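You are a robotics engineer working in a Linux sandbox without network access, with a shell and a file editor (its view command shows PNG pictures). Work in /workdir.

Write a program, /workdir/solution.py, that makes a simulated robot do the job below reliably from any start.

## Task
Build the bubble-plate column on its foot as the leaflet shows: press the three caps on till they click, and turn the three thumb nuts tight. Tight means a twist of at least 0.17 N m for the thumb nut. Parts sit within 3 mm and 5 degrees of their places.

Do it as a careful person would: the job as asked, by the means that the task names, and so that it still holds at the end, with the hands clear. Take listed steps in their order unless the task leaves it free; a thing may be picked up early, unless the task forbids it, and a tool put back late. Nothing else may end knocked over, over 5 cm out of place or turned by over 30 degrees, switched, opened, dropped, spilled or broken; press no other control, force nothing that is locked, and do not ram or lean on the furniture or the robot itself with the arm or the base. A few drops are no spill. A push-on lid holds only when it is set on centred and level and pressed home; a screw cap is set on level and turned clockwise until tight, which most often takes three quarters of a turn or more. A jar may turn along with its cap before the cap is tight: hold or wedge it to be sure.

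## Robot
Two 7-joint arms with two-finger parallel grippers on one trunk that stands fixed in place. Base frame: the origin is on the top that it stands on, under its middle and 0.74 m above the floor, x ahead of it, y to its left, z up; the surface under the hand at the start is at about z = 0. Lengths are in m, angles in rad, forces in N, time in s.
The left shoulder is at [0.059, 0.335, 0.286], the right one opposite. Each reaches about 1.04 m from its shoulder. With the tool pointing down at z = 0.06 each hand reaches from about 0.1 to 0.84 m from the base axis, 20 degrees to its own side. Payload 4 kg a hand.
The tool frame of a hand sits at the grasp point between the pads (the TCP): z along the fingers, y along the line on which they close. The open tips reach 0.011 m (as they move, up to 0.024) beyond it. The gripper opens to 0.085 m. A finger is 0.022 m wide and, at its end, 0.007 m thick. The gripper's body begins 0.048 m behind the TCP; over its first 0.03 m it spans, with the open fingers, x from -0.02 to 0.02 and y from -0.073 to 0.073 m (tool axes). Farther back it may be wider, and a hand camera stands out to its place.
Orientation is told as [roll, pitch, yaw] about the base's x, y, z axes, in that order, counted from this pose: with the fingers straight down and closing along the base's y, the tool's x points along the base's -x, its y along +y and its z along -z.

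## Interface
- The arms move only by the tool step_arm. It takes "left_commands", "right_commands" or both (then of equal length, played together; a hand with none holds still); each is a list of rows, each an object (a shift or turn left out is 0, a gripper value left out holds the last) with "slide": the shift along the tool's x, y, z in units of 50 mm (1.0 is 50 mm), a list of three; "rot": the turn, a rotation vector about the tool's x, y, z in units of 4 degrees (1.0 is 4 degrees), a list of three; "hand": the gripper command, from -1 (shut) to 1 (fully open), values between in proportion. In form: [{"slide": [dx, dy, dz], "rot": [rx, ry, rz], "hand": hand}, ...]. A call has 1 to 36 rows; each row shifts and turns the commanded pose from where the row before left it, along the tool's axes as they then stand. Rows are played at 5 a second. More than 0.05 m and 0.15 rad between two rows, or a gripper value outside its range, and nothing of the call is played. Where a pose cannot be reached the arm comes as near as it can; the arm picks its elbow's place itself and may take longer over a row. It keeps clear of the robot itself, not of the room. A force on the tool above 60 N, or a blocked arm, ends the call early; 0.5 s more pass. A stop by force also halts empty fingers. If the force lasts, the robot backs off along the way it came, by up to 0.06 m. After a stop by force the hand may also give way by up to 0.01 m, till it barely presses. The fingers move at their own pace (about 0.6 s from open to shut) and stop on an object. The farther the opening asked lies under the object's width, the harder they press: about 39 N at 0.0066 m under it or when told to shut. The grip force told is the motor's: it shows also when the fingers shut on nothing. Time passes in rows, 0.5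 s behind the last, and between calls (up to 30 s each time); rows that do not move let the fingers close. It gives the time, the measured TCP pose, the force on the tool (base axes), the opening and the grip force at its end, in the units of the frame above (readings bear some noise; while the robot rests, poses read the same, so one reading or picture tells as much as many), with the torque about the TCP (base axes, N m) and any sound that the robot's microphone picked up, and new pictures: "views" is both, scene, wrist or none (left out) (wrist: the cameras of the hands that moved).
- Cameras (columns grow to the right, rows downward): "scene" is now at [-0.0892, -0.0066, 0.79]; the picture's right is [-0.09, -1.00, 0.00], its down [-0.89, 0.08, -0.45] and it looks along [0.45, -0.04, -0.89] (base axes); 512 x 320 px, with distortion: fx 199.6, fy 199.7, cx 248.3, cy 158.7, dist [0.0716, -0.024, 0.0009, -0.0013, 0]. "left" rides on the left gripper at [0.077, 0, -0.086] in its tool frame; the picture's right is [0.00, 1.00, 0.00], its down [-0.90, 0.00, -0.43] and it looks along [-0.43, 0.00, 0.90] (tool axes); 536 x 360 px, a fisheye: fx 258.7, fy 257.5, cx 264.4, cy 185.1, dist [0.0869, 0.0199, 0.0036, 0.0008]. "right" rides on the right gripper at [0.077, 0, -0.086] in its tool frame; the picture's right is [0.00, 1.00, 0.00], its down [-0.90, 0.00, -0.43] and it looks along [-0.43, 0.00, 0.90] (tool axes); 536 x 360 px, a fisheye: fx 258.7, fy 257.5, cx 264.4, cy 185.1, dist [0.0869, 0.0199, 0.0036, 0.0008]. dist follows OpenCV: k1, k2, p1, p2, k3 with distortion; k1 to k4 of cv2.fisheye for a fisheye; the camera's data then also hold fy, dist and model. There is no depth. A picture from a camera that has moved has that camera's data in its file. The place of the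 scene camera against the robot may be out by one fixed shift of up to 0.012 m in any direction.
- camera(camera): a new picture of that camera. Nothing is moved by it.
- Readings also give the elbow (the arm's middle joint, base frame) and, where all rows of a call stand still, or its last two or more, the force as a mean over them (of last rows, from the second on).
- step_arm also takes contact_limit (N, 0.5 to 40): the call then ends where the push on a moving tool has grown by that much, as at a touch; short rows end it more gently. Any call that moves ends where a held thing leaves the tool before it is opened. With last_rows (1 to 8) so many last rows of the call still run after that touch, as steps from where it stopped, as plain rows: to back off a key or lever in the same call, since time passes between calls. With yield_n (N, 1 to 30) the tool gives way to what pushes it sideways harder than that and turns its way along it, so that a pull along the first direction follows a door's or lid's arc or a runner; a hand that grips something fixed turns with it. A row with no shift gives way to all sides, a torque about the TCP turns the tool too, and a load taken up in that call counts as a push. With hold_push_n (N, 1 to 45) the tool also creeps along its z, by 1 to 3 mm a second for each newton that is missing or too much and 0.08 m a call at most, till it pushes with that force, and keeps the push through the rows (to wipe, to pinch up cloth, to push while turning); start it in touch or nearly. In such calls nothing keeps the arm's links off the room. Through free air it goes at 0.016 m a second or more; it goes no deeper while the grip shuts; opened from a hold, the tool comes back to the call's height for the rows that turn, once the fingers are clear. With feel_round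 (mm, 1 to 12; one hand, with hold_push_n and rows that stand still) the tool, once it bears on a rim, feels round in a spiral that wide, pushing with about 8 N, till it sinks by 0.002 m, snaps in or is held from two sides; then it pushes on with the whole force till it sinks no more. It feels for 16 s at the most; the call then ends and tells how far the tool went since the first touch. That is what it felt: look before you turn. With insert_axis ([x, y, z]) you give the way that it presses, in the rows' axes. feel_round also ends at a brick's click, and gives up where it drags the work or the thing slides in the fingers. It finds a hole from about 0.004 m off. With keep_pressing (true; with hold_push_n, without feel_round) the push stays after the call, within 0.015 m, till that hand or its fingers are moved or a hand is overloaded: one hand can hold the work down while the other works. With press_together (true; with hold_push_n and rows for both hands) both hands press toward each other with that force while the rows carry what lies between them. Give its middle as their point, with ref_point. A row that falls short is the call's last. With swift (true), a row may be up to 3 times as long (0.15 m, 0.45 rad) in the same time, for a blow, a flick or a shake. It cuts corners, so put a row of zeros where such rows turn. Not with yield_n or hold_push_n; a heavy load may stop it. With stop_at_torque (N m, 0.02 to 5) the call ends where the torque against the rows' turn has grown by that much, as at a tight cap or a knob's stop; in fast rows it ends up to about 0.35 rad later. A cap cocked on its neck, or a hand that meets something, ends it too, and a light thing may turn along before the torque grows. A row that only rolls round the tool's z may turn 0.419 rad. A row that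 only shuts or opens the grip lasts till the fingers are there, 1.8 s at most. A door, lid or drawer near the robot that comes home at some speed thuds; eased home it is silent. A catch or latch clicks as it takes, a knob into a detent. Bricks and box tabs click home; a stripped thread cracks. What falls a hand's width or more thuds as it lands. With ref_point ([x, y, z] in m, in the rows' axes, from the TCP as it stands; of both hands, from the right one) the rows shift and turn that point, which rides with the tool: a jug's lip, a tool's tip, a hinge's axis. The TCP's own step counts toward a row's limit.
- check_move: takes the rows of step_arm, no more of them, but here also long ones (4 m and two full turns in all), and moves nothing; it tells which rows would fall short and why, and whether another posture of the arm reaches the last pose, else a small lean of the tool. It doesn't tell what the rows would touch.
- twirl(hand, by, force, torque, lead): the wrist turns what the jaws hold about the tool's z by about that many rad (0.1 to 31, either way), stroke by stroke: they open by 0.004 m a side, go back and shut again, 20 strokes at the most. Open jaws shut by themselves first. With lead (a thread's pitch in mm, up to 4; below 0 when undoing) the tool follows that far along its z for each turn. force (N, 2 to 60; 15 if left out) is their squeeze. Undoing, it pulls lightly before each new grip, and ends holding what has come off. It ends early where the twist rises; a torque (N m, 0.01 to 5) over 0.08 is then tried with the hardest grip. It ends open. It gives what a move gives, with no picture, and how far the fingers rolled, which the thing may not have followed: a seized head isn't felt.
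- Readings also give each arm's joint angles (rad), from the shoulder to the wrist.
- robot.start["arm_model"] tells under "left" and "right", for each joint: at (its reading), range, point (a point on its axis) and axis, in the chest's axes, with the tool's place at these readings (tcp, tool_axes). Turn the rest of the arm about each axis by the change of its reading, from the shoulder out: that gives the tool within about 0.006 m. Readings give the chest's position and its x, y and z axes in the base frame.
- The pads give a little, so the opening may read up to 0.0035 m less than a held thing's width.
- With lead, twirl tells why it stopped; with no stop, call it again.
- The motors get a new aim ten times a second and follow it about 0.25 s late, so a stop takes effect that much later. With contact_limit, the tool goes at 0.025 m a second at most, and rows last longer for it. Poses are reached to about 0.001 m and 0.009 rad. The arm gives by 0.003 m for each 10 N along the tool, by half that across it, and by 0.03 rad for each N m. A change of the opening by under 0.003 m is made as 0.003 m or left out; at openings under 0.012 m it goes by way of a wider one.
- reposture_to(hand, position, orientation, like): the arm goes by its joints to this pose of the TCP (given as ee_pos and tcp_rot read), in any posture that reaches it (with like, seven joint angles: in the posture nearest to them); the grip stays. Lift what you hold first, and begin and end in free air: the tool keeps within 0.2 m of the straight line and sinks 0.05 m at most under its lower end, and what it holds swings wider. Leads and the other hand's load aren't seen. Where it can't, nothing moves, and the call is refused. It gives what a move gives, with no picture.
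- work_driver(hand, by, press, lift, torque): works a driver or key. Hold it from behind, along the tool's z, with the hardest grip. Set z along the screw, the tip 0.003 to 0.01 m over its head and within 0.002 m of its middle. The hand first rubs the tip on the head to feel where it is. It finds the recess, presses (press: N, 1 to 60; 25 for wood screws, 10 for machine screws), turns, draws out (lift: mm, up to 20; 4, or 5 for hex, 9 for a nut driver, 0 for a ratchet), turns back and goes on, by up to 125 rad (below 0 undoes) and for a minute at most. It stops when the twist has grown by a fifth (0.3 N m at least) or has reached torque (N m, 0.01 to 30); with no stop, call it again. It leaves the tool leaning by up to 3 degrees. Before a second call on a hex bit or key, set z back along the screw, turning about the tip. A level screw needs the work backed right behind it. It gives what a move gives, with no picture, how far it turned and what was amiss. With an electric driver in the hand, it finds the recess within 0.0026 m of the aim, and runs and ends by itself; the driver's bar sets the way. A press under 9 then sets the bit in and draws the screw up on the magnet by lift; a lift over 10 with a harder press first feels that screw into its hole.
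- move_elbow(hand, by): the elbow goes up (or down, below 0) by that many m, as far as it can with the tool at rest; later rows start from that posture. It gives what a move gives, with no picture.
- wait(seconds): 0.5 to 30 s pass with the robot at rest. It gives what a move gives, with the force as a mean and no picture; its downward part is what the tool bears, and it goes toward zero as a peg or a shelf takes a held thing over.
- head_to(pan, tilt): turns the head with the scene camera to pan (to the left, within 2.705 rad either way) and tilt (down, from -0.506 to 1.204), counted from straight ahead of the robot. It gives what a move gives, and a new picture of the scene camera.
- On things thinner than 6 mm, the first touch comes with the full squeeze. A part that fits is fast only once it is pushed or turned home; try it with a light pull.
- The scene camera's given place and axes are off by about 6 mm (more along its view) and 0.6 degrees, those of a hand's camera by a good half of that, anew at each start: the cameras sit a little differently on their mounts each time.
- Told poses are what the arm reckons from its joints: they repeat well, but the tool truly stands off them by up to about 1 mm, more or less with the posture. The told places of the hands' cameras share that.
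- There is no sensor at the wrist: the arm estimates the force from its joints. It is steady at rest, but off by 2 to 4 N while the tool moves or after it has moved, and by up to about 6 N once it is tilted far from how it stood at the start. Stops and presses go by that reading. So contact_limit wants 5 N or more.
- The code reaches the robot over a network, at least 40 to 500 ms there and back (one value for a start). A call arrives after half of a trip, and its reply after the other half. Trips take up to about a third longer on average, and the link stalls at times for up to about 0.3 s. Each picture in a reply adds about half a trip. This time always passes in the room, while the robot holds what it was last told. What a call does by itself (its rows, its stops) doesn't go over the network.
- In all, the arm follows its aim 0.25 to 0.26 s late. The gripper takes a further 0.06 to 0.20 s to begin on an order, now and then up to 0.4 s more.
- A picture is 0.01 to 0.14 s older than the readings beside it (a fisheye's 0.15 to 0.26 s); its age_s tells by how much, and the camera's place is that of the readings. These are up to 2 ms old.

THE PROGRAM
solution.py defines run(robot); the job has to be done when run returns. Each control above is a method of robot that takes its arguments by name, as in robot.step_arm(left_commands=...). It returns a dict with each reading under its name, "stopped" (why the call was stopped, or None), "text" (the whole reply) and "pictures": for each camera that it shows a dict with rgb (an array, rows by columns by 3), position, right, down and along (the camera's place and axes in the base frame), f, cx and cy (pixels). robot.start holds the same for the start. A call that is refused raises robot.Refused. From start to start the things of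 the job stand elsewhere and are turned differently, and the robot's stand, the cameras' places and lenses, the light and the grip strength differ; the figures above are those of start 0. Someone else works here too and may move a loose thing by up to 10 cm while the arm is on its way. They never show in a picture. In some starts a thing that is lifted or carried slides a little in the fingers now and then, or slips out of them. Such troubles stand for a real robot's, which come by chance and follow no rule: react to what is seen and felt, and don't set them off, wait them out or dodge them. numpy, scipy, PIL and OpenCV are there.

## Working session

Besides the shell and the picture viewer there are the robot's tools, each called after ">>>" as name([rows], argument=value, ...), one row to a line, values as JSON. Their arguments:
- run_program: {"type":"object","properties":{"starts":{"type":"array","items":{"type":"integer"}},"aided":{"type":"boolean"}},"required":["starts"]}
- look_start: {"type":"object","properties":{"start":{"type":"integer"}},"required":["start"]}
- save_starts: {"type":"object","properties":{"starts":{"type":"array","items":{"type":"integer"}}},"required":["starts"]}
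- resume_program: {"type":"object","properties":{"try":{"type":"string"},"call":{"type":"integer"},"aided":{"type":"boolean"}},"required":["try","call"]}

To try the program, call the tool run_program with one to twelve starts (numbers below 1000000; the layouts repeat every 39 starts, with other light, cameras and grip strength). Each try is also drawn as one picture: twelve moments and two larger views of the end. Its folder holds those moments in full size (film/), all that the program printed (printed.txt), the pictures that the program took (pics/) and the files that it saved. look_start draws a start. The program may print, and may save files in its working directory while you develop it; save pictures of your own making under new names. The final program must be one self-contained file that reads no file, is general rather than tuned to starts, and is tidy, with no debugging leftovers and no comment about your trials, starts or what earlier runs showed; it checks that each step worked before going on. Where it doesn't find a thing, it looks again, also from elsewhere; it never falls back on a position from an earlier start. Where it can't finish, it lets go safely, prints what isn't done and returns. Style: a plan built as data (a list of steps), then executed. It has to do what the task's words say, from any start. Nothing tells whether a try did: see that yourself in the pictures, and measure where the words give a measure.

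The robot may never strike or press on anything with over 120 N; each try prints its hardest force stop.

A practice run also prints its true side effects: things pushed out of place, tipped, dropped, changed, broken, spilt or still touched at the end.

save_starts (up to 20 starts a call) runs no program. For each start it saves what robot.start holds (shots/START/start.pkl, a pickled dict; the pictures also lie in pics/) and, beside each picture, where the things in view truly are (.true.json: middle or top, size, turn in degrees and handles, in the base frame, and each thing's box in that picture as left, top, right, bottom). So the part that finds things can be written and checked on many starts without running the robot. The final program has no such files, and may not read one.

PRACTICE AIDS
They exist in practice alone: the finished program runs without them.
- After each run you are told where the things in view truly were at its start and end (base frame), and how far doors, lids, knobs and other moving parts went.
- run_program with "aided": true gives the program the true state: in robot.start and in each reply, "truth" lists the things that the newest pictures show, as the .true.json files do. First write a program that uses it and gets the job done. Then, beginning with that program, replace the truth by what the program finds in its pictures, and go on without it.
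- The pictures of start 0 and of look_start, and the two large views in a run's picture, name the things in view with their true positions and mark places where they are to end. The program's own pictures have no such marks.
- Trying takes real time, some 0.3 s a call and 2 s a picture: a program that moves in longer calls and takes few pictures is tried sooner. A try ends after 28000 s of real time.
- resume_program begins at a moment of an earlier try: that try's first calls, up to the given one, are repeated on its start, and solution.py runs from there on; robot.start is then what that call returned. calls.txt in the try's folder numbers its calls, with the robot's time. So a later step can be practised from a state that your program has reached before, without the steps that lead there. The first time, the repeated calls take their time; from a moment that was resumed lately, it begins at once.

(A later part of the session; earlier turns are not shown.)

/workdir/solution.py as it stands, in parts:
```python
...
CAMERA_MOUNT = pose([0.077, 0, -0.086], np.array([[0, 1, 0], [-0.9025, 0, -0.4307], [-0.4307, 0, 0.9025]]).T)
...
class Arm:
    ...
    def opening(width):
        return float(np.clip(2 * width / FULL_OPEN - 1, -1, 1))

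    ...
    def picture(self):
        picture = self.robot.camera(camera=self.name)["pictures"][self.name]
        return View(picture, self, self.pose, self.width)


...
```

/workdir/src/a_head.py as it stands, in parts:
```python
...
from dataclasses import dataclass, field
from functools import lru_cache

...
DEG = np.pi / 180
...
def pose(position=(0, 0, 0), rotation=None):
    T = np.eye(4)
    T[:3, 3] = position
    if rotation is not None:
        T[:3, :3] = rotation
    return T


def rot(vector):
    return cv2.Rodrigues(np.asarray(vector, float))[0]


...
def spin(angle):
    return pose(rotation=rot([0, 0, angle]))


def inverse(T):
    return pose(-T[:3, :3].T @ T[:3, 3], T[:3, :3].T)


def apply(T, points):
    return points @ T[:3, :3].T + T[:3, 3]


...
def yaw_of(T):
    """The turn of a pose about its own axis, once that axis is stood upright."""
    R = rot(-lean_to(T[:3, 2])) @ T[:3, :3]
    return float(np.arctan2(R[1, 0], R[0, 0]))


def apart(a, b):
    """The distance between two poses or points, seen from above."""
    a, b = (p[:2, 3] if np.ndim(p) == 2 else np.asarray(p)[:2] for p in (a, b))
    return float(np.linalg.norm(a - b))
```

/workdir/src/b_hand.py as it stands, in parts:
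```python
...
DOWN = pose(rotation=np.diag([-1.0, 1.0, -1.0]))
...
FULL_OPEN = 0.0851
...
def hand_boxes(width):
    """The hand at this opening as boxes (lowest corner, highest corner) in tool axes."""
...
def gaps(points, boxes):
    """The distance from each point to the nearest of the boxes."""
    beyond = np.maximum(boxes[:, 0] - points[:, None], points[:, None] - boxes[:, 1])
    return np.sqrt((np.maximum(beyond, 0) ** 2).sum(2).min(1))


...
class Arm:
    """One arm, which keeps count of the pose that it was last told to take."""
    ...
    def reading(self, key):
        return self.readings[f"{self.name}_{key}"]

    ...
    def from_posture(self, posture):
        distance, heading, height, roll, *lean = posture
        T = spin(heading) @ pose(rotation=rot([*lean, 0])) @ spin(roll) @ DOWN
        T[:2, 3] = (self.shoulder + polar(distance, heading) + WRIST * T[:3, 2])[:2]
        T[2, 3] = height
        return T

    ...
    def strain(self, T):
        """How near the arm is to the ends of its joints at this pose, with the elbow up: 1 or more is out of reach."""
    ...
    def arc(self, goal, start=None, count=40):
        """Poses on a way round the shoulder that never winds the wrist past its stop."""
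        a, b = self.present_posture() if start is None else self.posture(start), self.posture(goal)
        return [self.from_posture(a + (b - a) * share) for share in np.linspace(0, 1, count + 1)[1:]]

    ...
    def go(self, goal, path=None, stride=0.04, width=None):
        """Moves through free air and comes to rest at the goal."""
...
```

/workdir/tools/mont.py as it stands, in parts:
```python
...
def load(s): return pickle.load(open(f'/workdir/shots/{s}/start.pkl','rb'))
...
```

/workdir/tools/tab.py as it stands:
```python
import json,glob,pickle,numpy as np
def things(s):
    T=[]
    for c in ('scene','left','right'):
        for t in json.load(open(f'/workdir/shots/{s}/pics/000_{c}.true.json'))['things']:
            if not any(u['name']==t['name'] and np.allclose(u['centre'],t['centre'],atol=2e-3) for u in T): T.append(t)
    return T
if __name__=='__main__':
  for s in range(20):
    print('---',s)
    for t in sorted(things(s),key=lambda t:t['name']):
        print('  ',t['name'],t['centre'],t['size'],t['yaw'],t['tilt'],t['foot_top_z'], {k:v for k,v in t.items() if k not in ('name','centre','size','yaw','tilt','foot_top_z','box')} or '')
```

View /workdir/v/all0.png

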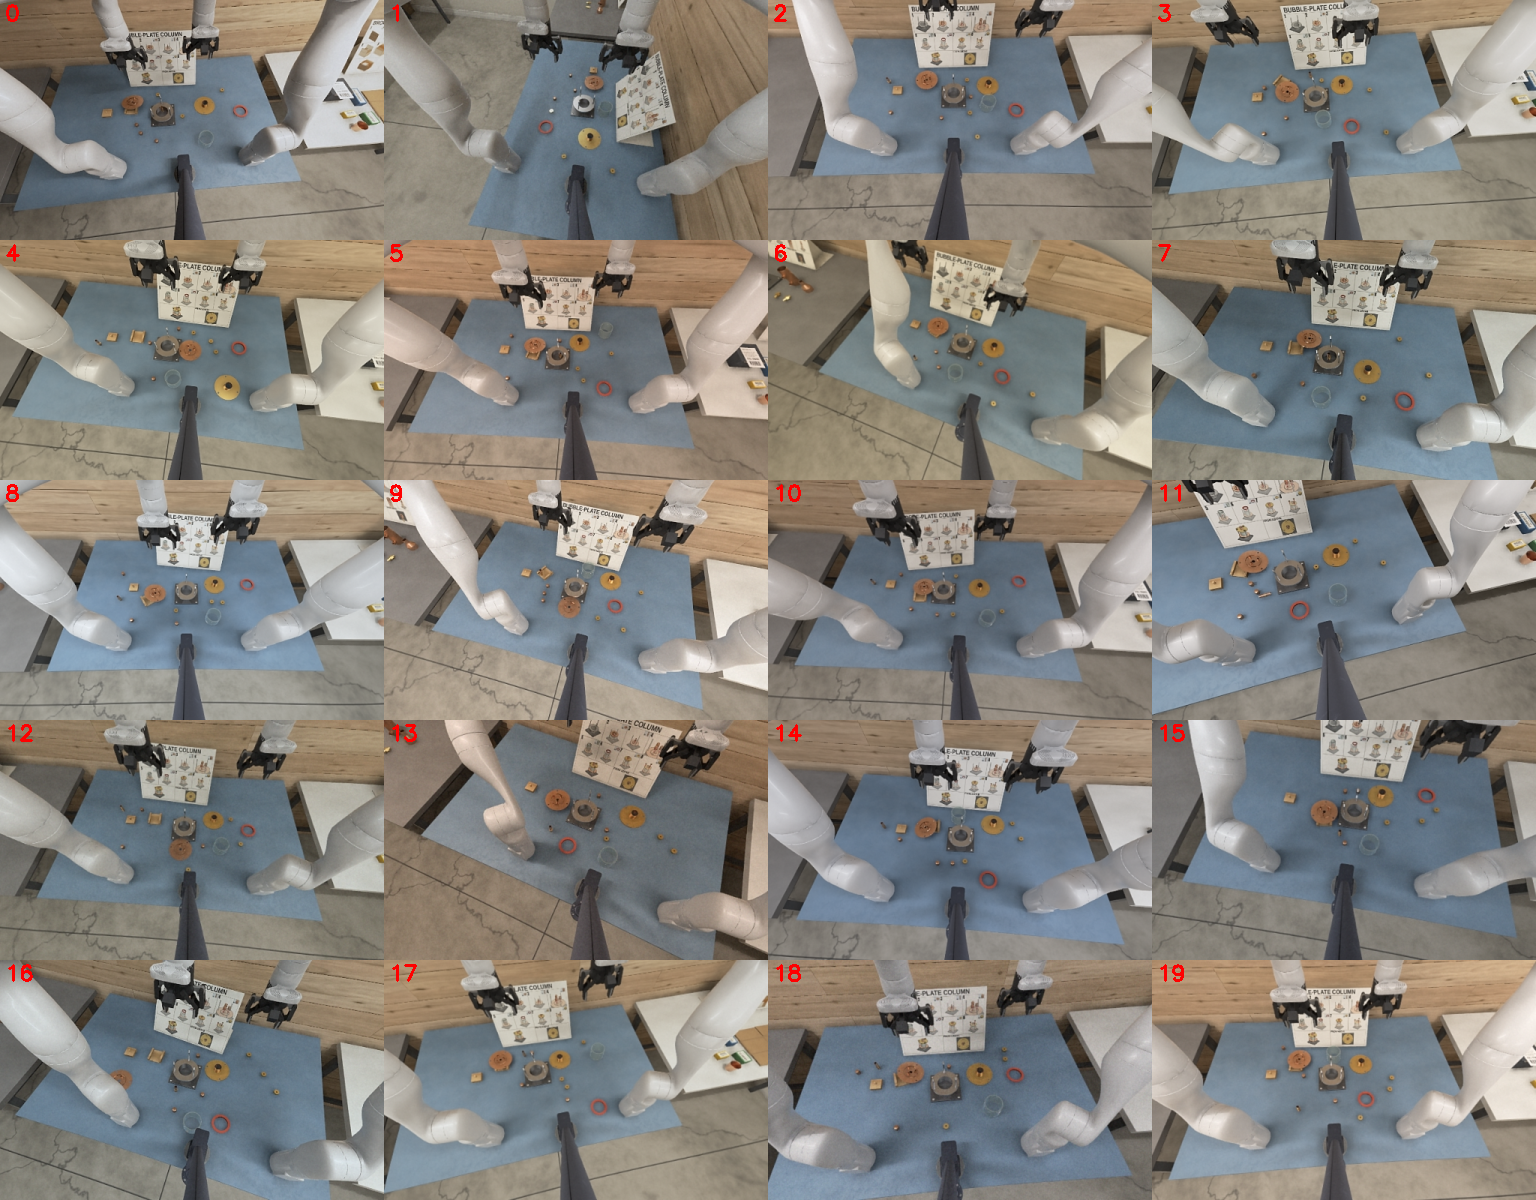

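View /workdir/v/all1.png

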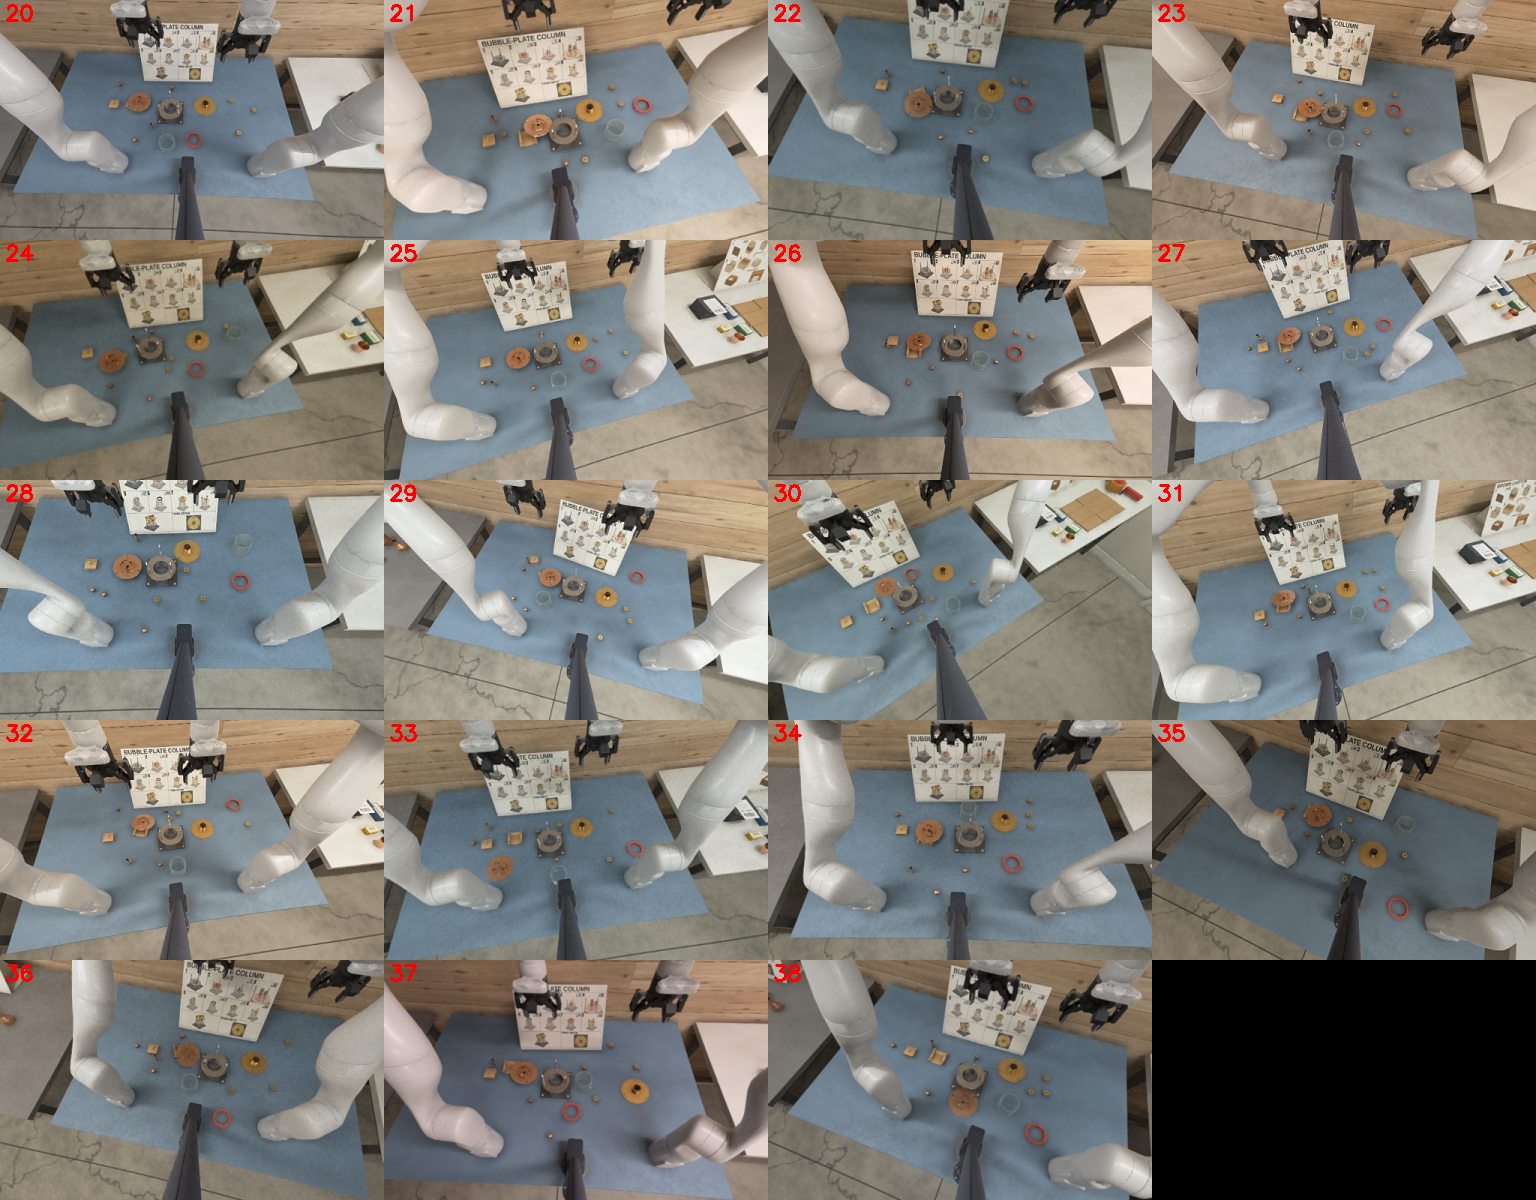

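```bash
cd /workdir; python3 - <<'E'
import pickle, numpy as np, cv2
d=pickle.load(open('runs/023_start6/survey.pkl','rb'))
ims=[cv2.resize(v['pic']['rgb'],(375,252),interpolation=cv2.INTER_AREA) for v in d['views']]
g=np.vstack([np.hstack(ims[i*4:(i+1)*4]) for i in range(5)])
cv2.imwrite('v/s.png',g[...,::-1])
print({k:v for k,v in d['scene'].items() if k!='rgb'})
print({k:v for k,v in d['views'][0]['pic'].items() if k!='rgb'})
E
cat tools/mfit.py tools/m_foot.py; ls -la --time-style=full-iso runs/023_start6 runs/022_start25 | head -30
```

```text
{'position': array([-0.0958,  0.024 ,  0.7879]), 'right': array([ 0.35  , -0.9367,  0.    ]), 'down': array([-0.8475, -0.3167, -0.4261]), 'along': array([ 0.3991,  0.1491, -0.9047]), 'f': 206.1, 'cx': 248.3, 'cy': 158.7, 'fy': 206.2, 'dist': array([ 0.0716, -0.024 ,  0.0009, -0.0013,  0.    ]), 'model': 'radial', 'age_s': 0.015}
{'position': array([0.5511, 0.4942, 0.4065]), 'right': array([-1.    , -0.0051,  0.0021]), 'down': array([-0.0037,  0.9038,  0.428 ]), 'along': array([-0.0041,  0.4279, -0.9038]), 'f': 258.7, 'cx': 264.4, 'cy': 185.1, 'fy': 257.5, 'dist': array([0.0869, 0.0199, 0.0036, 0.0008]), 'model': 'fisheye', 'age_s': 0.19}
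import numpy as np, cv2, pickle
from scipy.spatial.transform import Rotation as Rot
from scipy.optimize import least_squares
from scipy.ndimage import gaussian_filter1d
from base import *
np.set_printoptions(precision=4,suppress=True,linewidth=200)
class View:
    def __init__(s,f,mode='cam'):
        d=pickle.load(open(f,'rb')) if isinstance(f,str) else f
        p=s.pic=d['pic']; s.img=p['rgb'].astype(np.float32); s.d=d
        C=np.array([p['right'],p['down'],p['along']]).T
        s.R=Rot.from_matrix(C).as_matrix(); s.p=np.array(p['position'],float)
        if mode=='tool':
            t,R=d['pose']; s.R=R@Rot.from_matrix(CAMR).as_matrix(); s.p=t+R@CAMP
    def pose(s,fix): return s.p+s.R@fix[:3], s.R@Rot.from_rotvec(fix[3:6]).as_matrix()
    def proj(s,P,fix=np.zeros(6)):
        p,R=s.pose(fix); q=(P-p)@R; r=np.hypot(q[:,0],q[:,1])+1e-12; th=np.arctan2(r,q[:,2]); k=s.pic['dist']; t2=th*th
        d=th*(1+t2*(k[0]+t2*(k[1]+t2*(k[2]+t2*k[3]))))/r
        sc=1+(fix[6] if len(fix)>6 else 0)
        return np.c_[sc*s.pic['f']*d*q[:,0]+s.pic['cx'],sc*s.pic['fy']*d*q[:,1]+s.pic['cy']]+(fix[7:9] if len(fix)>7 else 0)
def circ(c,r,n=60):
    a=np.arange(n)*2*np.pi/n
    return np.array(c)+r*np.c_[np.cos(a),np.sin(a),0*a], np.c_[-np.sin(a),np.cos(a),0*a]
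def line(a,b,n=20):
    a,b=np.array(a,float),np.array(b,float); t=(np.arange(n)+.5)/n
    return a+t[:,None]*(b-a), np.tile(unit(b-a),(n,1))
def sil(c,r,z0,z1,eye,n=10):
    d=np.array(eye[:2])-c[:2]; L=np.linalg.norm(d); a=np.arctan2(d[1],d[0]); b=np.arccos(min(1,r/L))
    o=[line([c[0]+r*np.cos(a+s*b),c[1]+r*np.sin(a+s*b),z0],[c[0]+r*np.cos(a+s*b),c[1]+r*np.sin(a+s*b),z1],n) for s in (1,-1)]
    return cat(o)
def cat(o): return np.vstack([a for a,b in o]),np.vstack([b for a,b in o])
def hidden(P,eye,tubes):
    H=np.zeros(len(P),bool); d=eye-P; d/=np.linalg.norm(d,axis=1)[:,None]
    t=np.arange(0.0012,0.16,0.0008); Q=P[:,None]+d[:,None]*t[None,:,None]
    for x,y,r0,r1,z0,z1 in tubes:
        r=np.hypot(Q[...,0]-x,Q[...,1]-y)
        H|=((r>r0+2e-4*(r0>0))&(r<r1-2e-4)&(Q[...,2]>z0)&(Q[...,2]<z1)).any(1)
    return H
def search(img,uv,nrm,w):
    s=np.arange(-w-2,w+2.01,0.25); tg=np.c_[-nrm[:,1],nrm[:,0]]
    pr=0
    for o in (-0.8,0,0.8):
        q=(uv[:,None]+nrm[:,None]*s[None,:,None]+o*tg[:,None]).astype(np.float32)
        pr=pr+cv2.remap(img,q[...,0],q[...,1],cv2.INTER_CUBIC)/3
    g=np.linalg.norm(gaussian_filter1d(pr,2.4,axis=1,order=1),axis=2)*4
    pk=(g[:,1:-1]>g[:,:-2])&(g[:,1:-1]>=g[:,2:])&(np.abs(s[1:-1])<=w)
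    sc=pk*g[:,1:-1]*np.exp(-0.5*(s[1:-1]/w)**2); i=sc.argmax(1)+1; k=np.arange(len(uv))
    a,b,c=g[k,i-1],g[k,i],g[k,i+1]
    off=s[i]+0.25*0.5*(a-c)/np.minimum(a-2*b+c,-1e-6)
    return off,np.where(sc.max(1)>0,b,0)
def fingers(uv):
    return (uv[:,1]>205)&((np.abs(uv[:,0]-264)>72))|(uv[:,1]>330)|(uv[:,0]<5)|(uv[:,0]>530)|(uv[:,1]<5)
def fit(views,model,P0,free,ws=(8,5,3,2,1.5),gmin=3,draw=None,prior={},quiet=False):
    P={k:np.array(v,float) for k,v in P0.items()}
    def pack(): return np.concatenate([np.ravel(P[k]) for k in free])
    def unpack(x):
        Q=dict(P); i=0
        for k in free:
            n=P[k].size; Q[k]=x[i:i+n].reshape(P[k].shape); i+=n
        return Q
    for w in ws:
        obs=[]
        for vi,v in enumerate(views):
            e=v.pose(P['fix'])[0]; (X,T),tubes=model(P,e,vi)
            uv=v.proj(X,P['fix']); t=v.proj(X+T*1e-4,P['fix'])-uv; t/=np.linalg.norm(t,axis=1)[:,None]; n=np.c_[t[:,1],-t[:,0]]
            off,g=search(v.img,uv,n,w); ok=~hidden(X,e,tubes)&(g>gmin)&~fingers(uv)
            obs.append((ok,uv[ok]+n[ok]*off[ok,None],n[ok],e))
        def res(x,pri=True):
            Q=unpack(x); r=[]
            for vi,(v,(ok,m,n,e)) in enumerate(zip(views,obs)):
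                X=model(Q,e,vi)[0][0][ok]; r.append(((v.proj(X,Q['fix'])-m)*n).sum(1))
            if pri:
                for k,sg in prior.items(): r.append(np.ravel((Q[k]-np.array(P0[k]))/sg))
            return np.concatenate(r)
        x=pack(); r0=res(x); J=np.array([(res(x+1e-6*e)-r0)/1e-6 for e in np.eye(len(x))]).T
        nd=sum(len(o[1]) for o in obs); dx=np.zeros(len(x))
        for it in range(8):
            r=r0+J@dx; W=1/(1+(r/max(0.25,w/5*(2 if it<3 else 1)))**2); W[nd:]=10
            dx=np.linalg.solve(J.T@(J*W[:,None])+1e-3*np.eye(len(x)),-J.T@(W*r0))
        x=x+dx; P=unpack(x)
    r=res(x,False); P['mad']=np.median(np.abs(r)); quiet or print('n',len(r),'mad',np.median(np.abs(r)).round(3))
    for k in free: quiet or print('  ',k,np.round(P[k]*1000,2))
    if draw:
        ims=[]
        for vi,(v,(ok,m,n,e)) in enumerate(zip(views,obs)):
            uv=v.proj(model(P,e,vi)[0][0][ok],P['fix']); c=((uv.min(0)+uv.max(0))/2); z=600/(np.ptp(uv,axis=0).max()+16)
            M=np.array([[z,0,300-z*c[0]],[0,z,300-z*c[1]]]); im=cv2.warpAffine(v.pic['rgb'][:,:,::-1],M,(600,600),flags=cv2.INTER_CUBIC)
            for a,b,nn in zip(uv,m,n):
                q=(a*z+M[:,2]); cv2.circle(im,(int(q[0]*16),int(q[1]*16)),20,(0,255,0) if abs((a-b)@nn)<0.5 else (255,0,255),-1,cv2.LINE_AA,4)
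            ims.append(im[::-1,::-1])
        from show import grid
        cv2.imwrite(draw,grid(ims,3))
    return P
from mfit import *
def foot(P,e,vi):
    c=P['c']; o=[]; a=P['yaw']; 
    C=lambda z:[c[0],c[1],z]
    o.append(circ(C(P['zr']),P['ro'],120)); o.append(circ(C(P['zr']),P['ri'],80))
    tubes=[(c[0],c[1],P['ri'],P['ro'],P['zr']-0.008,P['zr']),(c[0],c[1],P['ri'],P['ri']+0.005,0.008,P['zr'])]
    k=[np.array(C(P['zb']))+P['hb']*2**.5*np.array([np.cos(a+np.pi/4+i*np.pi/2),np.sin(a+np.pi/4+i*np.pi/2),0]) for i in range(4)]
    for i in range(4): o.append(line(k[i],k[(i+1)%4],30))
    for i in range(3):
        q=c+P['rods'][i]
        o.append(sil(q,P['rr'],P['zr']+0.004,0.115,e,20)); o.append(sil(q,P['rt'],0.122,0.132,e,8)); tubes.append((q[0],q[1],0,0.003,P['zr'],P['zt']-0.0005))
        o.append(circ([q[0],q[1],P['zt']],P['rtop'],12))
    return cat(o),tubes
P0=dict(fix=np.zeros(6),c=[0.34,0],yaw=0,zr=0.048,ro=0.062,ri=0.033,zb=0.008,hb=0.069,rr=0.003,rt=0.003,zt=0.136,rtop=0.0025,rods=[[0.053*np.cos(a),0.053*np.sin(a)] for a in np.arange(3)*2*np.pi/3])
if __name__=='__main__':
  for mode in ('tool','cam'):
    V=[View(f'/workdir/runs/005_start25/foot{i}.pkl',mode) for i in range(6)]
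    P=fit(V,foot,P0,['fix','c','yaw','zr','ro','ri','hb'],prior={'fix':0.01})
    P=fit(V,foot,P,['fix','c','yaw','zr','ro','ri','hb','zb','rr','rt','rods','zt'],ws=(3,2,1.5,1.5),draw='/workdir/v/a.png',prior={'fix':0.01,'rr':0.0003,'rt':0.0003})
runs/022_start25:
total 2364
drwxr-xr-x  4 agent agent    4096 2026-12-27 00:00:26.451273237 +0000 .
drwxr-xr-x 24 agent agent    4096 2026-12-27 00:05:10.851282030 +0000 ..
-rw-r--r--  1 agent agent    9397 1970-01-01 00:00:00.000000000 +0000 calls.txt
drwxr-xr-x  2 agent agent    4096 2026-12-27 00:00:26.439273236 +0000 film
-rw-r--r--  1 agent agent 1200396 1970-01-01 00:00:00.000000000 +0000 film.png
drwxr-xr-x  2 agent agent    4096 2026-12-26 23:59:53.609050582 +0000 pics
-rw-r--r--  1 agent agent    7852 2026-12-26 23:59:53.615272222 +0000 printed.txt
-rw-r--r--  1 agent agent  584810 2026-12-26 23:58:48.005107957 +0000 r0.pkl
-rw-r--r--  1 agent agent  584930 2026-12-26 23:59:22.913784237 +0000 r1.pkl
-rw-r--r--  1 agent agent    5479 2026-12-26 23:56:02.471963838 +0000 solution.py

runs/023_start6:
total 13304
drwxr-xr-x  4 agent agent     4096 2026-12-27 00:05:48.267283187 +0000 .
drwxr-xr-x 24 agent agent     4096 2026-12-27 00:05:10.851282030 +0000 ..
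-rw-r--r--  1 agent agent     1215 1970-01-01 00:00:00.000000000 +0000 calls.txt
drwxr-xr-x  2 agent agent     4096 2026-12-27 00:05:48.259283187 +0000 film
-rw-r--r--  1 agent agent  1488638 1970-01-01 00:00:00.000000000 +0000 film.png
drwxr-xr-x  2 agent agent     4096 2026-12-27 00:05:43.994586968 +0000 pics
-rw-r--r--  1 agent agent     4301 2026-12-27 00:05:43.359671258 +0000 printed.txt
-rw-r--r--  1 agent agent    12940 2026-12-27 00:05:10.857516400 +0000 solution.py
-rw-r--r--  1 agent agent 12085054 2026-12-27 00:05:44.003322680 +0000 survey.pkl
```

View /workdir/v/s.png

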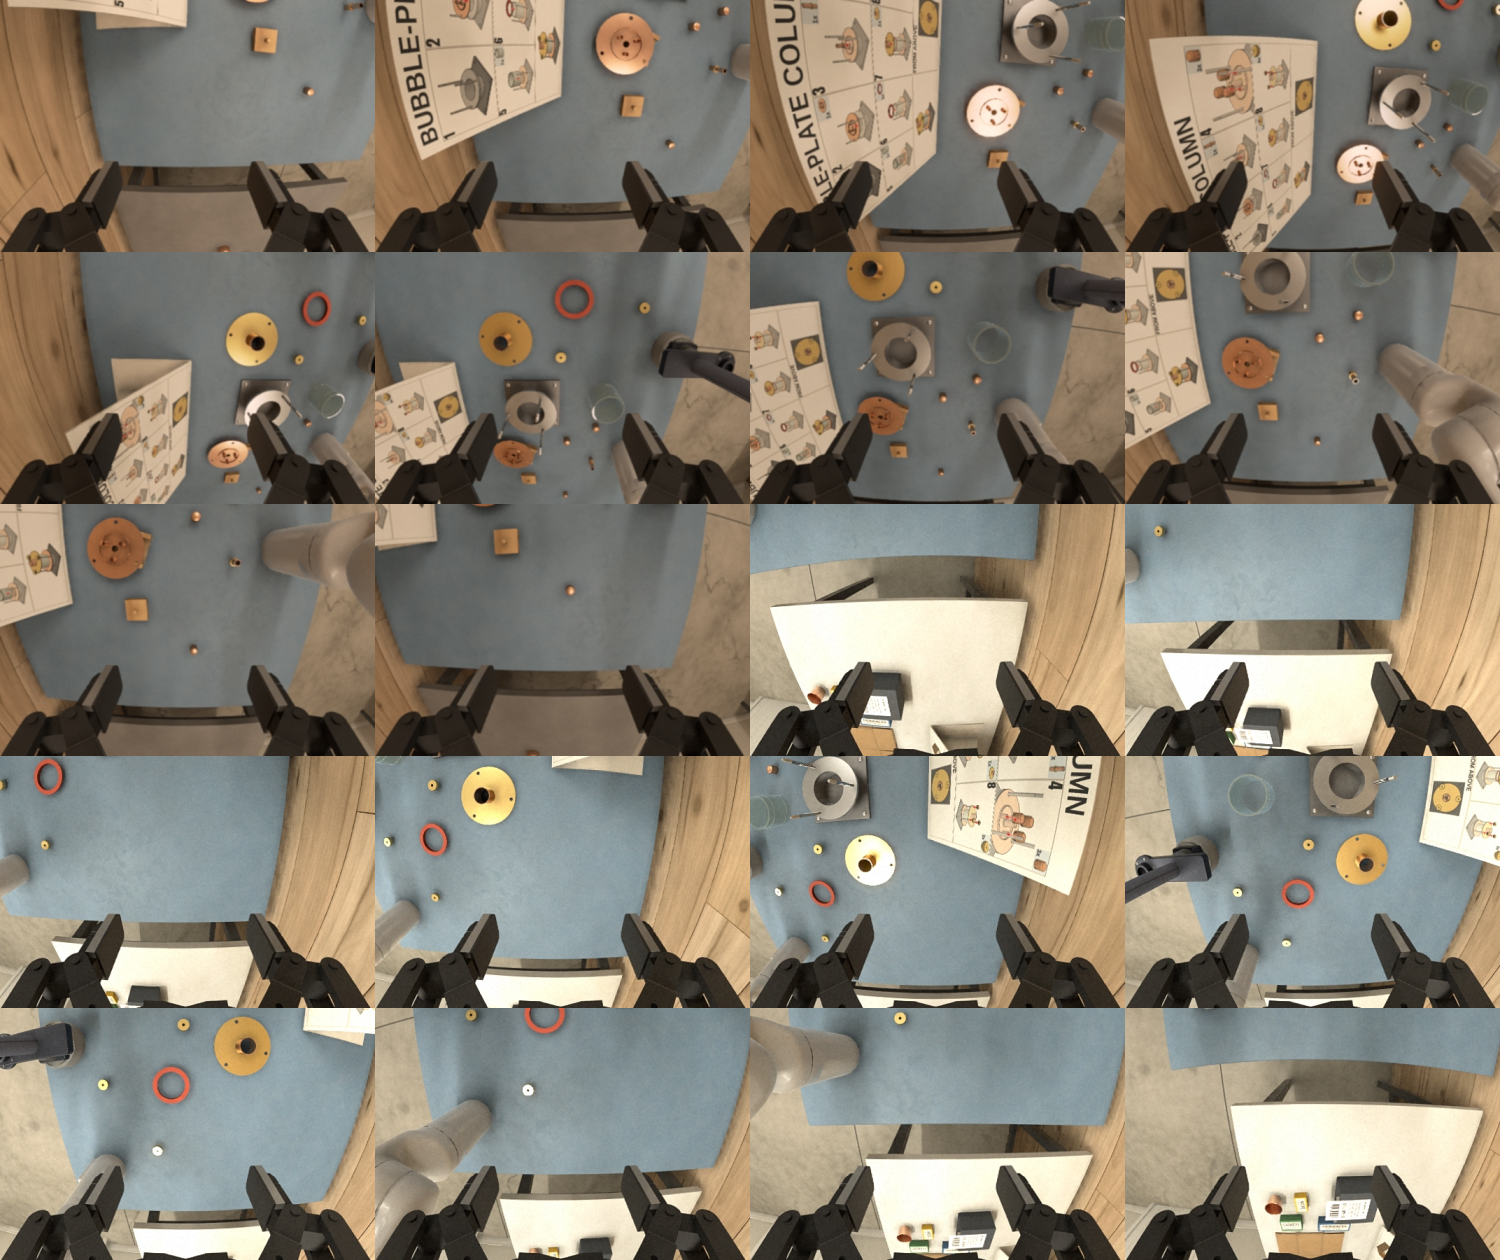

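```bash
cd /workdir; cat > src/c_view.py <<'E'


# ---------------------------------------------------------------- pictures

class View:
    """A picture with its camera. A hand's picture also knows the tool's pose and the fingers' opening."""

    def __init__(self, picture, arm=None, tool=None, width=None):
        self.lens, self.arm, self.tool, self.width = picture, arm, tool, width
        self.rgb = picture["rgb"].astype(np.float32)
        self.size = np.array(self.rgb.shape[1::-1])

    def camera(self, fix=None):
        if self.arm is None:
            return pose(self.lens["position"], np.array([self.lens[axis] for axis in ("right", "down", "along")]).T)
        fix = self.arm.camera_fix if fix is None else fix
        return self.tool @ CAMERA_MOUNT @ pose(fix[:3], rot(fix[3:6]))

    @property
    def eye(self):
        return self.camera()[:3, 3]

    def project(self, points, fix=None):
        lens, k = self.lens, self.lens["dist"]
        local = apply(inverse(self.camera(fix)), points)
        across = np.hypot(local[..., 0], local[..., 1]) + 1e-12
        angle = np.arctan2(across, local[..., 2])
        if lens["model"] == "fisheye":
            radius = angle * np.polyval([k[3], k[2], k[1], k[0], 1], angle ** 2)
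        else:
            slope = np.tan(np.minimum(angle, 1.05))
            radius = slope * np.polyval([k[1], k[0], 1], slope ** 2)
        focal, centre = np.array([lens["f"], lens["fy"]]), np.array([lens["cx"], lens["cy"]])
        if self.arm is not None:
            fix = self.arm.camera_fix if fix is None else fix
            focal, centre = focal * (1 + fix[6]), centre + fix[7:9]
        return local[..., :2] * (radius / across)[..., None] * focal + centre

    def within(self, pixels):
        return ((pixels > 2) & (pixels < self.size - 3)).all(-1)

    @cached_property
    def tint(self):
        """For each pixel its blue and its green against its red, as logarithms: shade hardly changes these."""
        logs = np.log(cv2.GaussianBlur(self.rgb, (0, 0), 0.8) + 6)
        return logs[..., [2, 1]] - logs[..., :1]

    @cached_property
    def off_mat(self):
        """For each pixel, how far its tint is from that of the blue mat."""
        tints = self.tint[self.rgb.sum(2) > 120]
        mat = np.median(tints[tints[:, 0] > np.percentile(tints[:, 0], 85)], axis=0)
        for _ in range(4):
            mat = np.median(tints[np.linalg.norm(tints - mat, axis=1) < 0.12], axis=0)
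        return self.tint - mat


def sample(image, pixels, order=cv2.INTER_LINEAR):
    """The image's values at a grid of pixels."""
    return cv2.remap(image, pixels.astype(np.float32), None, order, borderMode=cv2.BORDER_REPLICATE)


def ground(low, high, pitch, z=0.0):
    """A level grid of points, indexed by row (y) and column (x)."""
    x, y = np.meshgrid(*(np.arange(a, b, pitch) for a, b in zip(low[:2], high[:2])))
    return np.dstack([x, y, np.full_like(x, z)])


@dataclass
class Table:
    """The mat. Its frame lies in the middle of the edge along the wall, with x pointing into the wall."""
    frame: np.ndarray
    depth: float
    length: float

    def to_wall(self, points):
        return -apply(inverse(self.frame), points)[..., 0]

    def margin(self, points):
        """How far the points lie inside the mat's edges."""
        x, y, _ = np.moveaxis(apply(inverse(self.frame), points), -1, 0)
        return np.minimum(np.minimum(-x, x + self.depth), self.length / 2 - np.abs(y))


def find_table(view):
    """The mat is the large blue area; the wall is the wood beyond one of its long edges."""
    points = ground((-1.0, -1.3), (1.6, 1.3), 0.01)
    pixels = view.project(points)
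    seen, off = view.within(pixels), sample(view.off_mat, pixels)
    blue = ndimage.binary_opening(seen & (off[..., 0] > -0.16) & (sample(view.rgb, pixels).sum(2) > 120), iterations=3)
    labels, count = ndimage.label(blue)
    areas = np.bincount(labels.ravel())[1:]
    if count == 0 or areas.max() < 2000:
        return None
    mat = np.isin(labels, 1 + np.flatnonzero(areas > 0.1 * areas.max()))
    centre, (length, depth), angle = cv2.minAreaRect(points[mat][:, :2].astype(np.float32))
    if length < depth:
        length, depth, angle = depth, length, angle + 90

    def warmth(table):
        beyond = seen & (table.to_wall(points) < -0.03) & (table.margin(points) > -0.25)
        return -np.median(off[beyond][:, 0]) if beyond.any() else 0.0

    return max((Table(pose([*centre, 0]) @ spin((angle + side) * DEG) @ pose([depth / 2, 0, 0]), depth, length)
                for side in (90, -90)), key=warmth)
E
sed -i 's/from functools import lru_cache/from functools import cached_property, lru_cache/' src/a_head.py
cat > tools/build.py <<'E'
import sys,glob,os
def source(debug=True,extra=(),skip=()):
    s=''
    for f in sorted(glob.glob('/workdir/src/*.py')):
        if os.path.basename(f)[0] in skip: continue
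        s+=open(f).read()
    for f in extra: s+='\n\n'+open(f).read()
    if not debug:
        s='\n'.join(l for l in s.split('\n') if not l.rstrip().endswith('#D')).rstrip()+'\n'
    return s
if __name__=='__main__':
    a=sys.argv[1:]
    open('/workdir/solution.py','w').write(source('--final' not in a,[x for x in a if x.endswith('.py')]))
E
cat > tools/lib.py <<'E'
import os; os.environ['OMP_NUM_THREADS']='1'; os.environ['OPENBLAS_NUM_THREADS']='1'
import sys,pickle,time,glob; sys.path.insert(0,'/workdir/tools')
import build
open('/tmp/sol_%d.py'%os.getpid(),'w').write(build.source()); sys.path.insert(0,'/tmp')
S=__import__('sol_%d'%os.getpid()); globals().update({k:v for k,v in vars(S).items() if not k.startswith('__')})
np.set_printoptions(precision=4,suppress=True,linewidth=200); cv2.setNumThreads(1)
def load(f): return pickle.load(open(f,'rb'))
def tile(ims,n):
    ims=list(ims)
    while len(ims)%n: ims.append(ims[0]*0)
    return np.vstack([np.hstack(ims[i:i+n]) for i in range(0,len(ims),n)])
def save(im,name='a'): cv2.imwrite(f'/workdir/v/{name}.png',np.ascontiguousarray(np.clip(im,0,255).astype(np.uint8)[...,::-1]))
E
cat > /tmp/t.py <<'E'
import sys; sys.path.insert(0,'/workdir/tools')
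from lib import *
from tab import things
for s in range(39):
    d=load(f'/workdir/shots/{s}/start.pkl'); v=View(d['pictures']['scene']); t=find_table(v)
    L=[x for x in things(s) if x['name']=='leaflet'][0]
    q=apply(inverse(t.frame),np.array(L['centre']))
    P=np.array([apply(inverse(t.frame),np.array(x['centre'])) for x in things(s) if x['name']!='leaflet'])
    print(s,t.frame[:2,3].round(3),round(yaw_of(t.frame)/DEG,1),round(t.depth,2),round(t.length,2),'leaflet',q[:2].round(3),round(L['yaw']+90,1),'parts',P.min(0)[:2].round(2),P.max(0)[:2].round(2))
E
python3 /tmp/t.py
```

```text
0 [0.79  0.095] 0.0 0.85 1.31 leaflet [-0.135 -0.007] -2.0 parts [-0.63 -0.45] [-0.31  0.33]
1 [ 0.476 -0.428] -89.4 0.85 1.32 leaflet [-0.142 -0.011] -89.0 parts [-0.64 -0.38] [-0.26  0.36]
2 [0.78 0.  ] 0.0 0.84 1.3 leaflet [-0.137  0.003] 1.0 parts [-0.68 -0.34] [-0.32  0.37]
3 [0.77  0.075] 0.0 0.85 1.29 leaflet [-0.119 -0.064] 1.0 parts [-0.65 -0.32] [-0.28  0.35]
4 [0.7   0.155] 0.0 0.83 1.29 leaflet [-0.127 -0.134] -3.0 parts [-0.59 -0.39] [-0.28  0.37]
5 [0.72  0.105] 0.0 0.82 1.27 leaflet [-0.125  0.015] 1.0 parts [-0.6  -0.32] [-0.24  0.31]
6 [0.77  0.145] 0.0 0.84 1.31 leaflet [-0.133  0.094] -2.0 parts [-0.68 -0.41] [-0.36  0.43]
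7 [0.785 0.13 ] 1.0 0.86 1.31 leaflet [-0.127 -0.104] 1.0 parts [-0.64 -0.48] [-0.28  0.33]
8 [0.79 0.  ] 0.0 0.85 1.3 leaflet [-0.159 -0.024] -7.0 parts [-0.64 -0.38] [-0.31  0.4 ]
9 [0.78 0.11] 0.0 0.84 1.3 leaflet [-0.129 -0.038] -3.0 parts [-0.61 -0.38] [-0.3   0.31]
10 [0.788 0.102] 0.5 0.86 1.32 leaflet [-0.165  0.048] 10.0 parts [-0.61 -0.45] [-0.33  0.42]
11 [0.78 0.07] 0.0 0.84 1.24 leaflet [-0.12   0.099] 0.0 parts [-0.6  -0.39] [-0.32  0.35]
12 [0.77 0.06] 0.0 0.84 1.32 leaflet [-0.133  0.062] -4.0 parts [-0.67 -0.38] [-0.31  0.37]
13 [0.787 0.166] 0.5 0.85 1.31 leaflet [-0.127 -0.06 ] -1.0 parts [-0.63 -0.45] [-0.31  0.31]
14 [0.76  0.005] 0.0 0.84 1.31 leaflet [-0.121 -0.012] -2.0 parts [-0.62 -0.32] [-0.29  0.41]
15 [0.77 0.01] 0.0 0.84 1.3 leaflet [-0.113 -0.015] 2.0 parts [-0.58 -0.39] [-0.27  0.31]
16 [0.78 0.17] 0.0 0.85 1.3 leaflet [-0.144  0.022] -8.0 parts [-0.68 -0.46] [-0.23  0.28]
17 [0.807 0.081] -0.6 0.86 1.33 leaflet [-0.152 -0.013] -1.0 parts [-0.71 -0.34] [-0.3   0.33]
18 [ 0.76 -0.  ] 0.0 0.84 1.3 leaflet [-0.124 -0.007] -1.0 parts [-0.61 -0.34] [-0.23  0.41]
19 [0.77 0.01] 0.0 0.83 1.3 leaflet [-0.118 -0.017] -2.0 parts [-0.65 -0.33] [-0.22  0.31]
20 [0.79 0.1 ] 0.0 0.86 1.32 leaflet [-0.133 -0.029] 1.0 parts [-0.64 -0.46] [-0.27  0.32]
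21 [ 0.67 -0.06] 0.0 0.83 1.28 leaflet [-0.144  0.062] -2.0 parts [-0.56 -0.38] [-0.24  0.3 ]
22 [0.71  0.105] 0.0 0.83 1.29 leaflet [-0.104  0.001] 0.0 parts [-0.66 -0.36] [-0.26  0.32]
23 [0.72 0.12] 0.0 0.84 1.3 leaflet [-0.104  0.068] -1.0 parts [-0.57 -0.4 ] [-0.24  0.3 ]
24 [0.78  0.095] 0.0 0.83 1.29 leaflet [-0.183 -0.1  ] -2.0 parts [-0.69 -0.43] [-0.32  0.33]
25 [0.78 0.01] 0.0 0.85 1.32 leaflet [-0.117 -0.01 ] 0.0 parts [-0.61 -0.44] [-0.29  0.32]
26 [0.79  0.005] 0.0 0.86 1.31 leaflet [-0.142 -0.012] -1.0 parts [-0.69 -0.41] [-0.33  0.33]
27 [ 0.77 -0.06] 0.0 0.84 1.3 leaflet [-0.121 -0.012] 4.0 parts [-0.59 -0.36] [-0.27  0.4 ]
28 [0.765 0.099] -0.5 0.84 1.29 leaflet [-0.11  -0.044] 2.0 parts [-0.69 -0.37] [-0.25  0.32]
29 [0.77 0.11] 0.0 0.83 1.28 leaflet [-0.148 -0.048] -11.0 parts [-0.67 -0.36] [-0.26  0.32]
30 [0.73  0.035] 0.0 0.84 1.31 leaflet [-0.124  0.037] 0.0 parts [-0.63 -0.36] [-0.3  0.2]
31 [ 0.8   -0.065] 0.0 0.86 1.31 leaflet [-0.143  0.007] 2.0 parts [-0.58 -0.37] [-0.31  0.34]
32 [0.8  0.02] 0.0 0.85 1.3 leaflet [-0.148 -0.039] -2.0 parts [-0.64 -0.45] [-0.24  0.3 ]
33 [0.71  0.045] 0.0 0.83 1.29 leaflet [-0.113  0.072] -1.0 parts [-0.6  -0.42] [-0.26  0.39]
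34 [ 0.76 -0.06] 0.0 0.84 1.3 leaflet [-0.104  0.076] 2.0 parts [-0.67 -0.3 ] [-0.2   0.36]
35 [0.61  0.165] 0.0 0.83 1.29 leaflet [-0.106  0.042] -1.0 parts [-0.56 -0.34] [-0.22  0.32]
36 [ 0.7   -0.035] 0.0 0.82 1.27 leaflet [-0.111 -0.003] -1.0 parts [-0.64 -0.37] [-0.19  0.39]
37 [0.76  0.095] 0.0 0.83 1.29 leaflet [-0.114  0.001] 2.0 parts [-0.66 -0.38] [-0.17  0.33]
38 [0.75  0.115] 0.0 0.85 1.31 leaflet [-0.151 -0.002] 1.0 parts [-0.59 -0.34] [-0.34  0.4 ]
```

```bash
cd /workdir; cat > /tmp/body.py <<'E'
import pickle
def corners(boxes):
    return np.array([[boxes[:, i, 0], boxes[:, j, 1], boxes[:, k, 2]] for i in (0,1) for j in (0,1) for k in (0,1)]).transpose(0,2,1).reshape(-1,3)
POST=np.array([[-0.005,0,z] for z in np.arange(0,0.8,0.01)])
def run(robot):
    rd=dict(robot.start); arms=[Arm(robot,n,rd) for n in ('left','right')]
    sc=robot.head_to(pan=0,tilt=1.2)['pictures']['scene']
    table=find_table(View(sc)); B=hand_boxes(FULL_OPEN); C=corners(B)
    def room(T): return min(table.to_wall(apply(T,C)).min()-0.02,gaps(apply(inverse(T),POST),B).min()-0.02)
    def park(a):
        for h in range(70,-31,-10):
            g=a.from_posture([0.28,a.side*h*DEG,0.40,np.pi,0,0])
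            if room(g)>0.04: break
        p=a.arc(g); print('park',h,round(min(map(room,p)),3)); a.go(g,p,width=FULL_OPEN)
    for a in arms: park(a)
    out=[]; truth=[]; plan={a:[] for a in arms}
    for way in (1,-1):
        rows=[0.46,0.33,0.20,0.07,-0.06]
        for col,row in [(0.28,r) for r in rows]+[(0.52,r) for r in rows[::-1]]:
            for back in np.arange(col,0.19,-0.04):
                g=table.frame@pose([-back,way*(row+0.077),0.32])@spin(way*np.pi/2)@DOWN
                ok=[a for a in arms if a.strain(g)<0.95 and room(g)>0.04 and table.to_wall(a.shoulder)>0.2]
                if ok:
                    plan[min(ok,key=lambda a:apart(a.shoulder,g))].append(g); break
    for a in arms:
        for g in plan[a]:
            p=a.arc(g); print('room',round(min(map(room,p)),3),round(max(map(a.strain,p)),2))
            try: a.go(g,p)
            except Trouble as e: print('TROUBLE',e)
            r=robot.camera(camera=a.name); out.append(dict(pic=r['pictures'][a.name],hand=a.name,tool=a.pose,width=a.width,q=a.reading('joint angles'),elbow=a.reading('elbow')))
            for t in r.get('truth',[]):
                if not any(u['name']==t['name'] and np.allclose(u['centre'],t['centre'],atol=3e-3) for u in truth): truth.append(t)
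        park(a)
    pickle.dump(dict(views=out,truth=truth,scene=sc),open('survey.pkl','wb'))
    print('\n'*3+'.'*3000)
E
python3 tools/build.py /tmp/body.py
```

```text
(no output)
```

>>> run_program(starts=[1,35], aided=true)

```text
start 1: the program ran to its end; ended at 94 s after 61 calls; force stops 0; side effects: none; picture: runs/024_start1/film.png
truly, at the start (base frame, m): bubble plate middle [0.649, -0.041, 0.027], turned -16.0 degrees; overflow pipe middle [0.835, -0.095, 0.024], turned -101.0 degrees; sight glass middle [0.431, -0.117, 0.035], turned 78.0 degrees; red gasket middle [0.281, 0.207, 0.005], turned -134.0 degrees; brass flange middle [0.25, -0.045, 0.018], turned -46.0 degrees; bubble cap middle [0.566, 0.075, 0.011], turned -140.0 degrees; bubble cap middle [0.482, 0.195, 0.011], turned 159.0 degrees; bubble cap middle [0.694, 0.124, 0.011], turned -31.0 degrees; thumb nut middle [0.389, 0.197, 0.008], turned -108.0 degrees; thumb nut middle [0.093, -0.168, 0.008], turned -64.0 degrees; thumb nut middle [0.127, 0.077, 0.008], turned -119.0 degrees; leaflet middle [0.463, -0.286, 0.133], turned -179.0 degrees
truly, at the end (base frame, m): bubble plate middle [0.649, -0.041, 0.027], turned -16.0 degrees; overflow pipe middle [0.835, -0.095, 0.024], turned -101.0 degrees; sight glass middle [0.431, -0.117, 0.035], turned 78.0 degrees; red gasket middle [0.281, 0.207, 0.005], turned -134.0 degrees; brass flange middle [0.25, -0.045, 0.018], turned -46.0 degrees; bubble cap middle [0.566, 0.075, 0.011], turned -140.0 degrees; bubble cap middle [0.482, 0.195, 0.011], turned 159.0 degrees; bubble cap middle [0.694, 0.124, 0.011], turned -31.0 degrees; thumb nut middle [0.389, 0.197, 0.008], turned -108.0 degrees; thumb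 nut middle [0.093, -0.168, 0.008], turned -64.0 degrees; thumb nut middle [0.127, 0.077, 0.008], turned -119.0 degrees; leaflet middle [0.463, -0.286, 0.133], turned -179.0 degrees
..........................................................................................................................................................................................................................................................................................................................................................................................................................................................................................................................................................................................................................................................................................................................................................................................................................................................................................................................................................................................................................................................................................................................................................................................................................................................................................................................................................................................................................................................................................................................................................................................................................................................................................................................................................................................................................................................................................................................................................................................................................................................................................................................................................................................................................................................................................................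.........................................................................................................................................................................................................................................................................................

start 35: the program ran to its end; ended at 103 s after 72 calls; force stops 0; side effects: none; picture: runs/024_start35/film.png
truly, at the start (base frame, m): bubble plate middle [0.297, 0.29, 0.027], turned 161.0 degrees; overflow pipe middle [0.142, 0.391, 0.024], turned -74.0 degrees; sight glass middle [0.389, -0.1, 0.035], turned -132.0 degrees; red gasket middle [0.048, -0.179, 0.005], turned 132.0 degrees; brass flange middle [0.221, -0.015, 0.018], turned 98.0 degrees; bubble cap middle [0.292, 0.431, 0.011], turned -138.0 degrees; bubble cap middle [0.186, 0.295, 0.011], turned 152.0 degrees; bubble cap middle [0.144, 0.488, 0.011], turned -128.0 degrees; thumb nut middle [0.337, 0.143, 0.008], turned -151.0 degrees; thumb nut middle [0.067, 0.056, 0.008], turned 130.0 degrees; thumb nut middle [0.267, -0.145, 0.008], turned 159.0 degrees; leaflet middle [0.504, 0.207, 0.133], turned -91.0 degrees; plate rest middle [0.301, 0.321, 0.009], turned -89.0 degrees; peg block middle [0.23, 0.47, 0.015], turned -90.0 degrees
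truly, at the end (base frame, m): bubble plate middle [0.297, 0.29, 0.027], turned 161.0 degrees; overflow pipe middle [0.142, 0.391, 0.024], turned -74.0 degrees; sight glass middle [0.389, -0.1, 0.035], turned -132.0 degrees; red gasket middle [0.048, -0.179, 0.005], turned 132.0 degrees; brass flange middle [0.221, -0.015, 0.018], turned 98.0 degrees; bubble cap middle [0.292, 0.431, 0.011], turned -138.0 degrees; bubble cap middle [0.186, 0.295, 0.011], turned 152.0 degrees; bubble cap middle [0.144, 0.488, 0.011], turned -128.0 degrees; thumb nut middle [0.337, 0.143, 0.008], turned -151.0 degrees; thumb nut middle [0.067, 0.056, 0.008], turned 130.0 degrees; thumb nut middle [0.267, -0.145, 0.008], turned 159.0 degrees; peg block middle [0.23, 0.47, 0.015], turned -90.0 degrees
....................................................................................................................................................................................................................................................................................................................................................................................................................................................................................................................................................................................................................................................................................................................................................................................................................................................................................................................................................................................................................................................................................................................................................................................................................................................................................................................................................................................................................................................................................................................................................................................................................................................................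...............................................................................................................................................................................................................................................................................................................................................................................................................................................................................................................................................................................................................................................................................................................................................................................................................................................................................................................................
```

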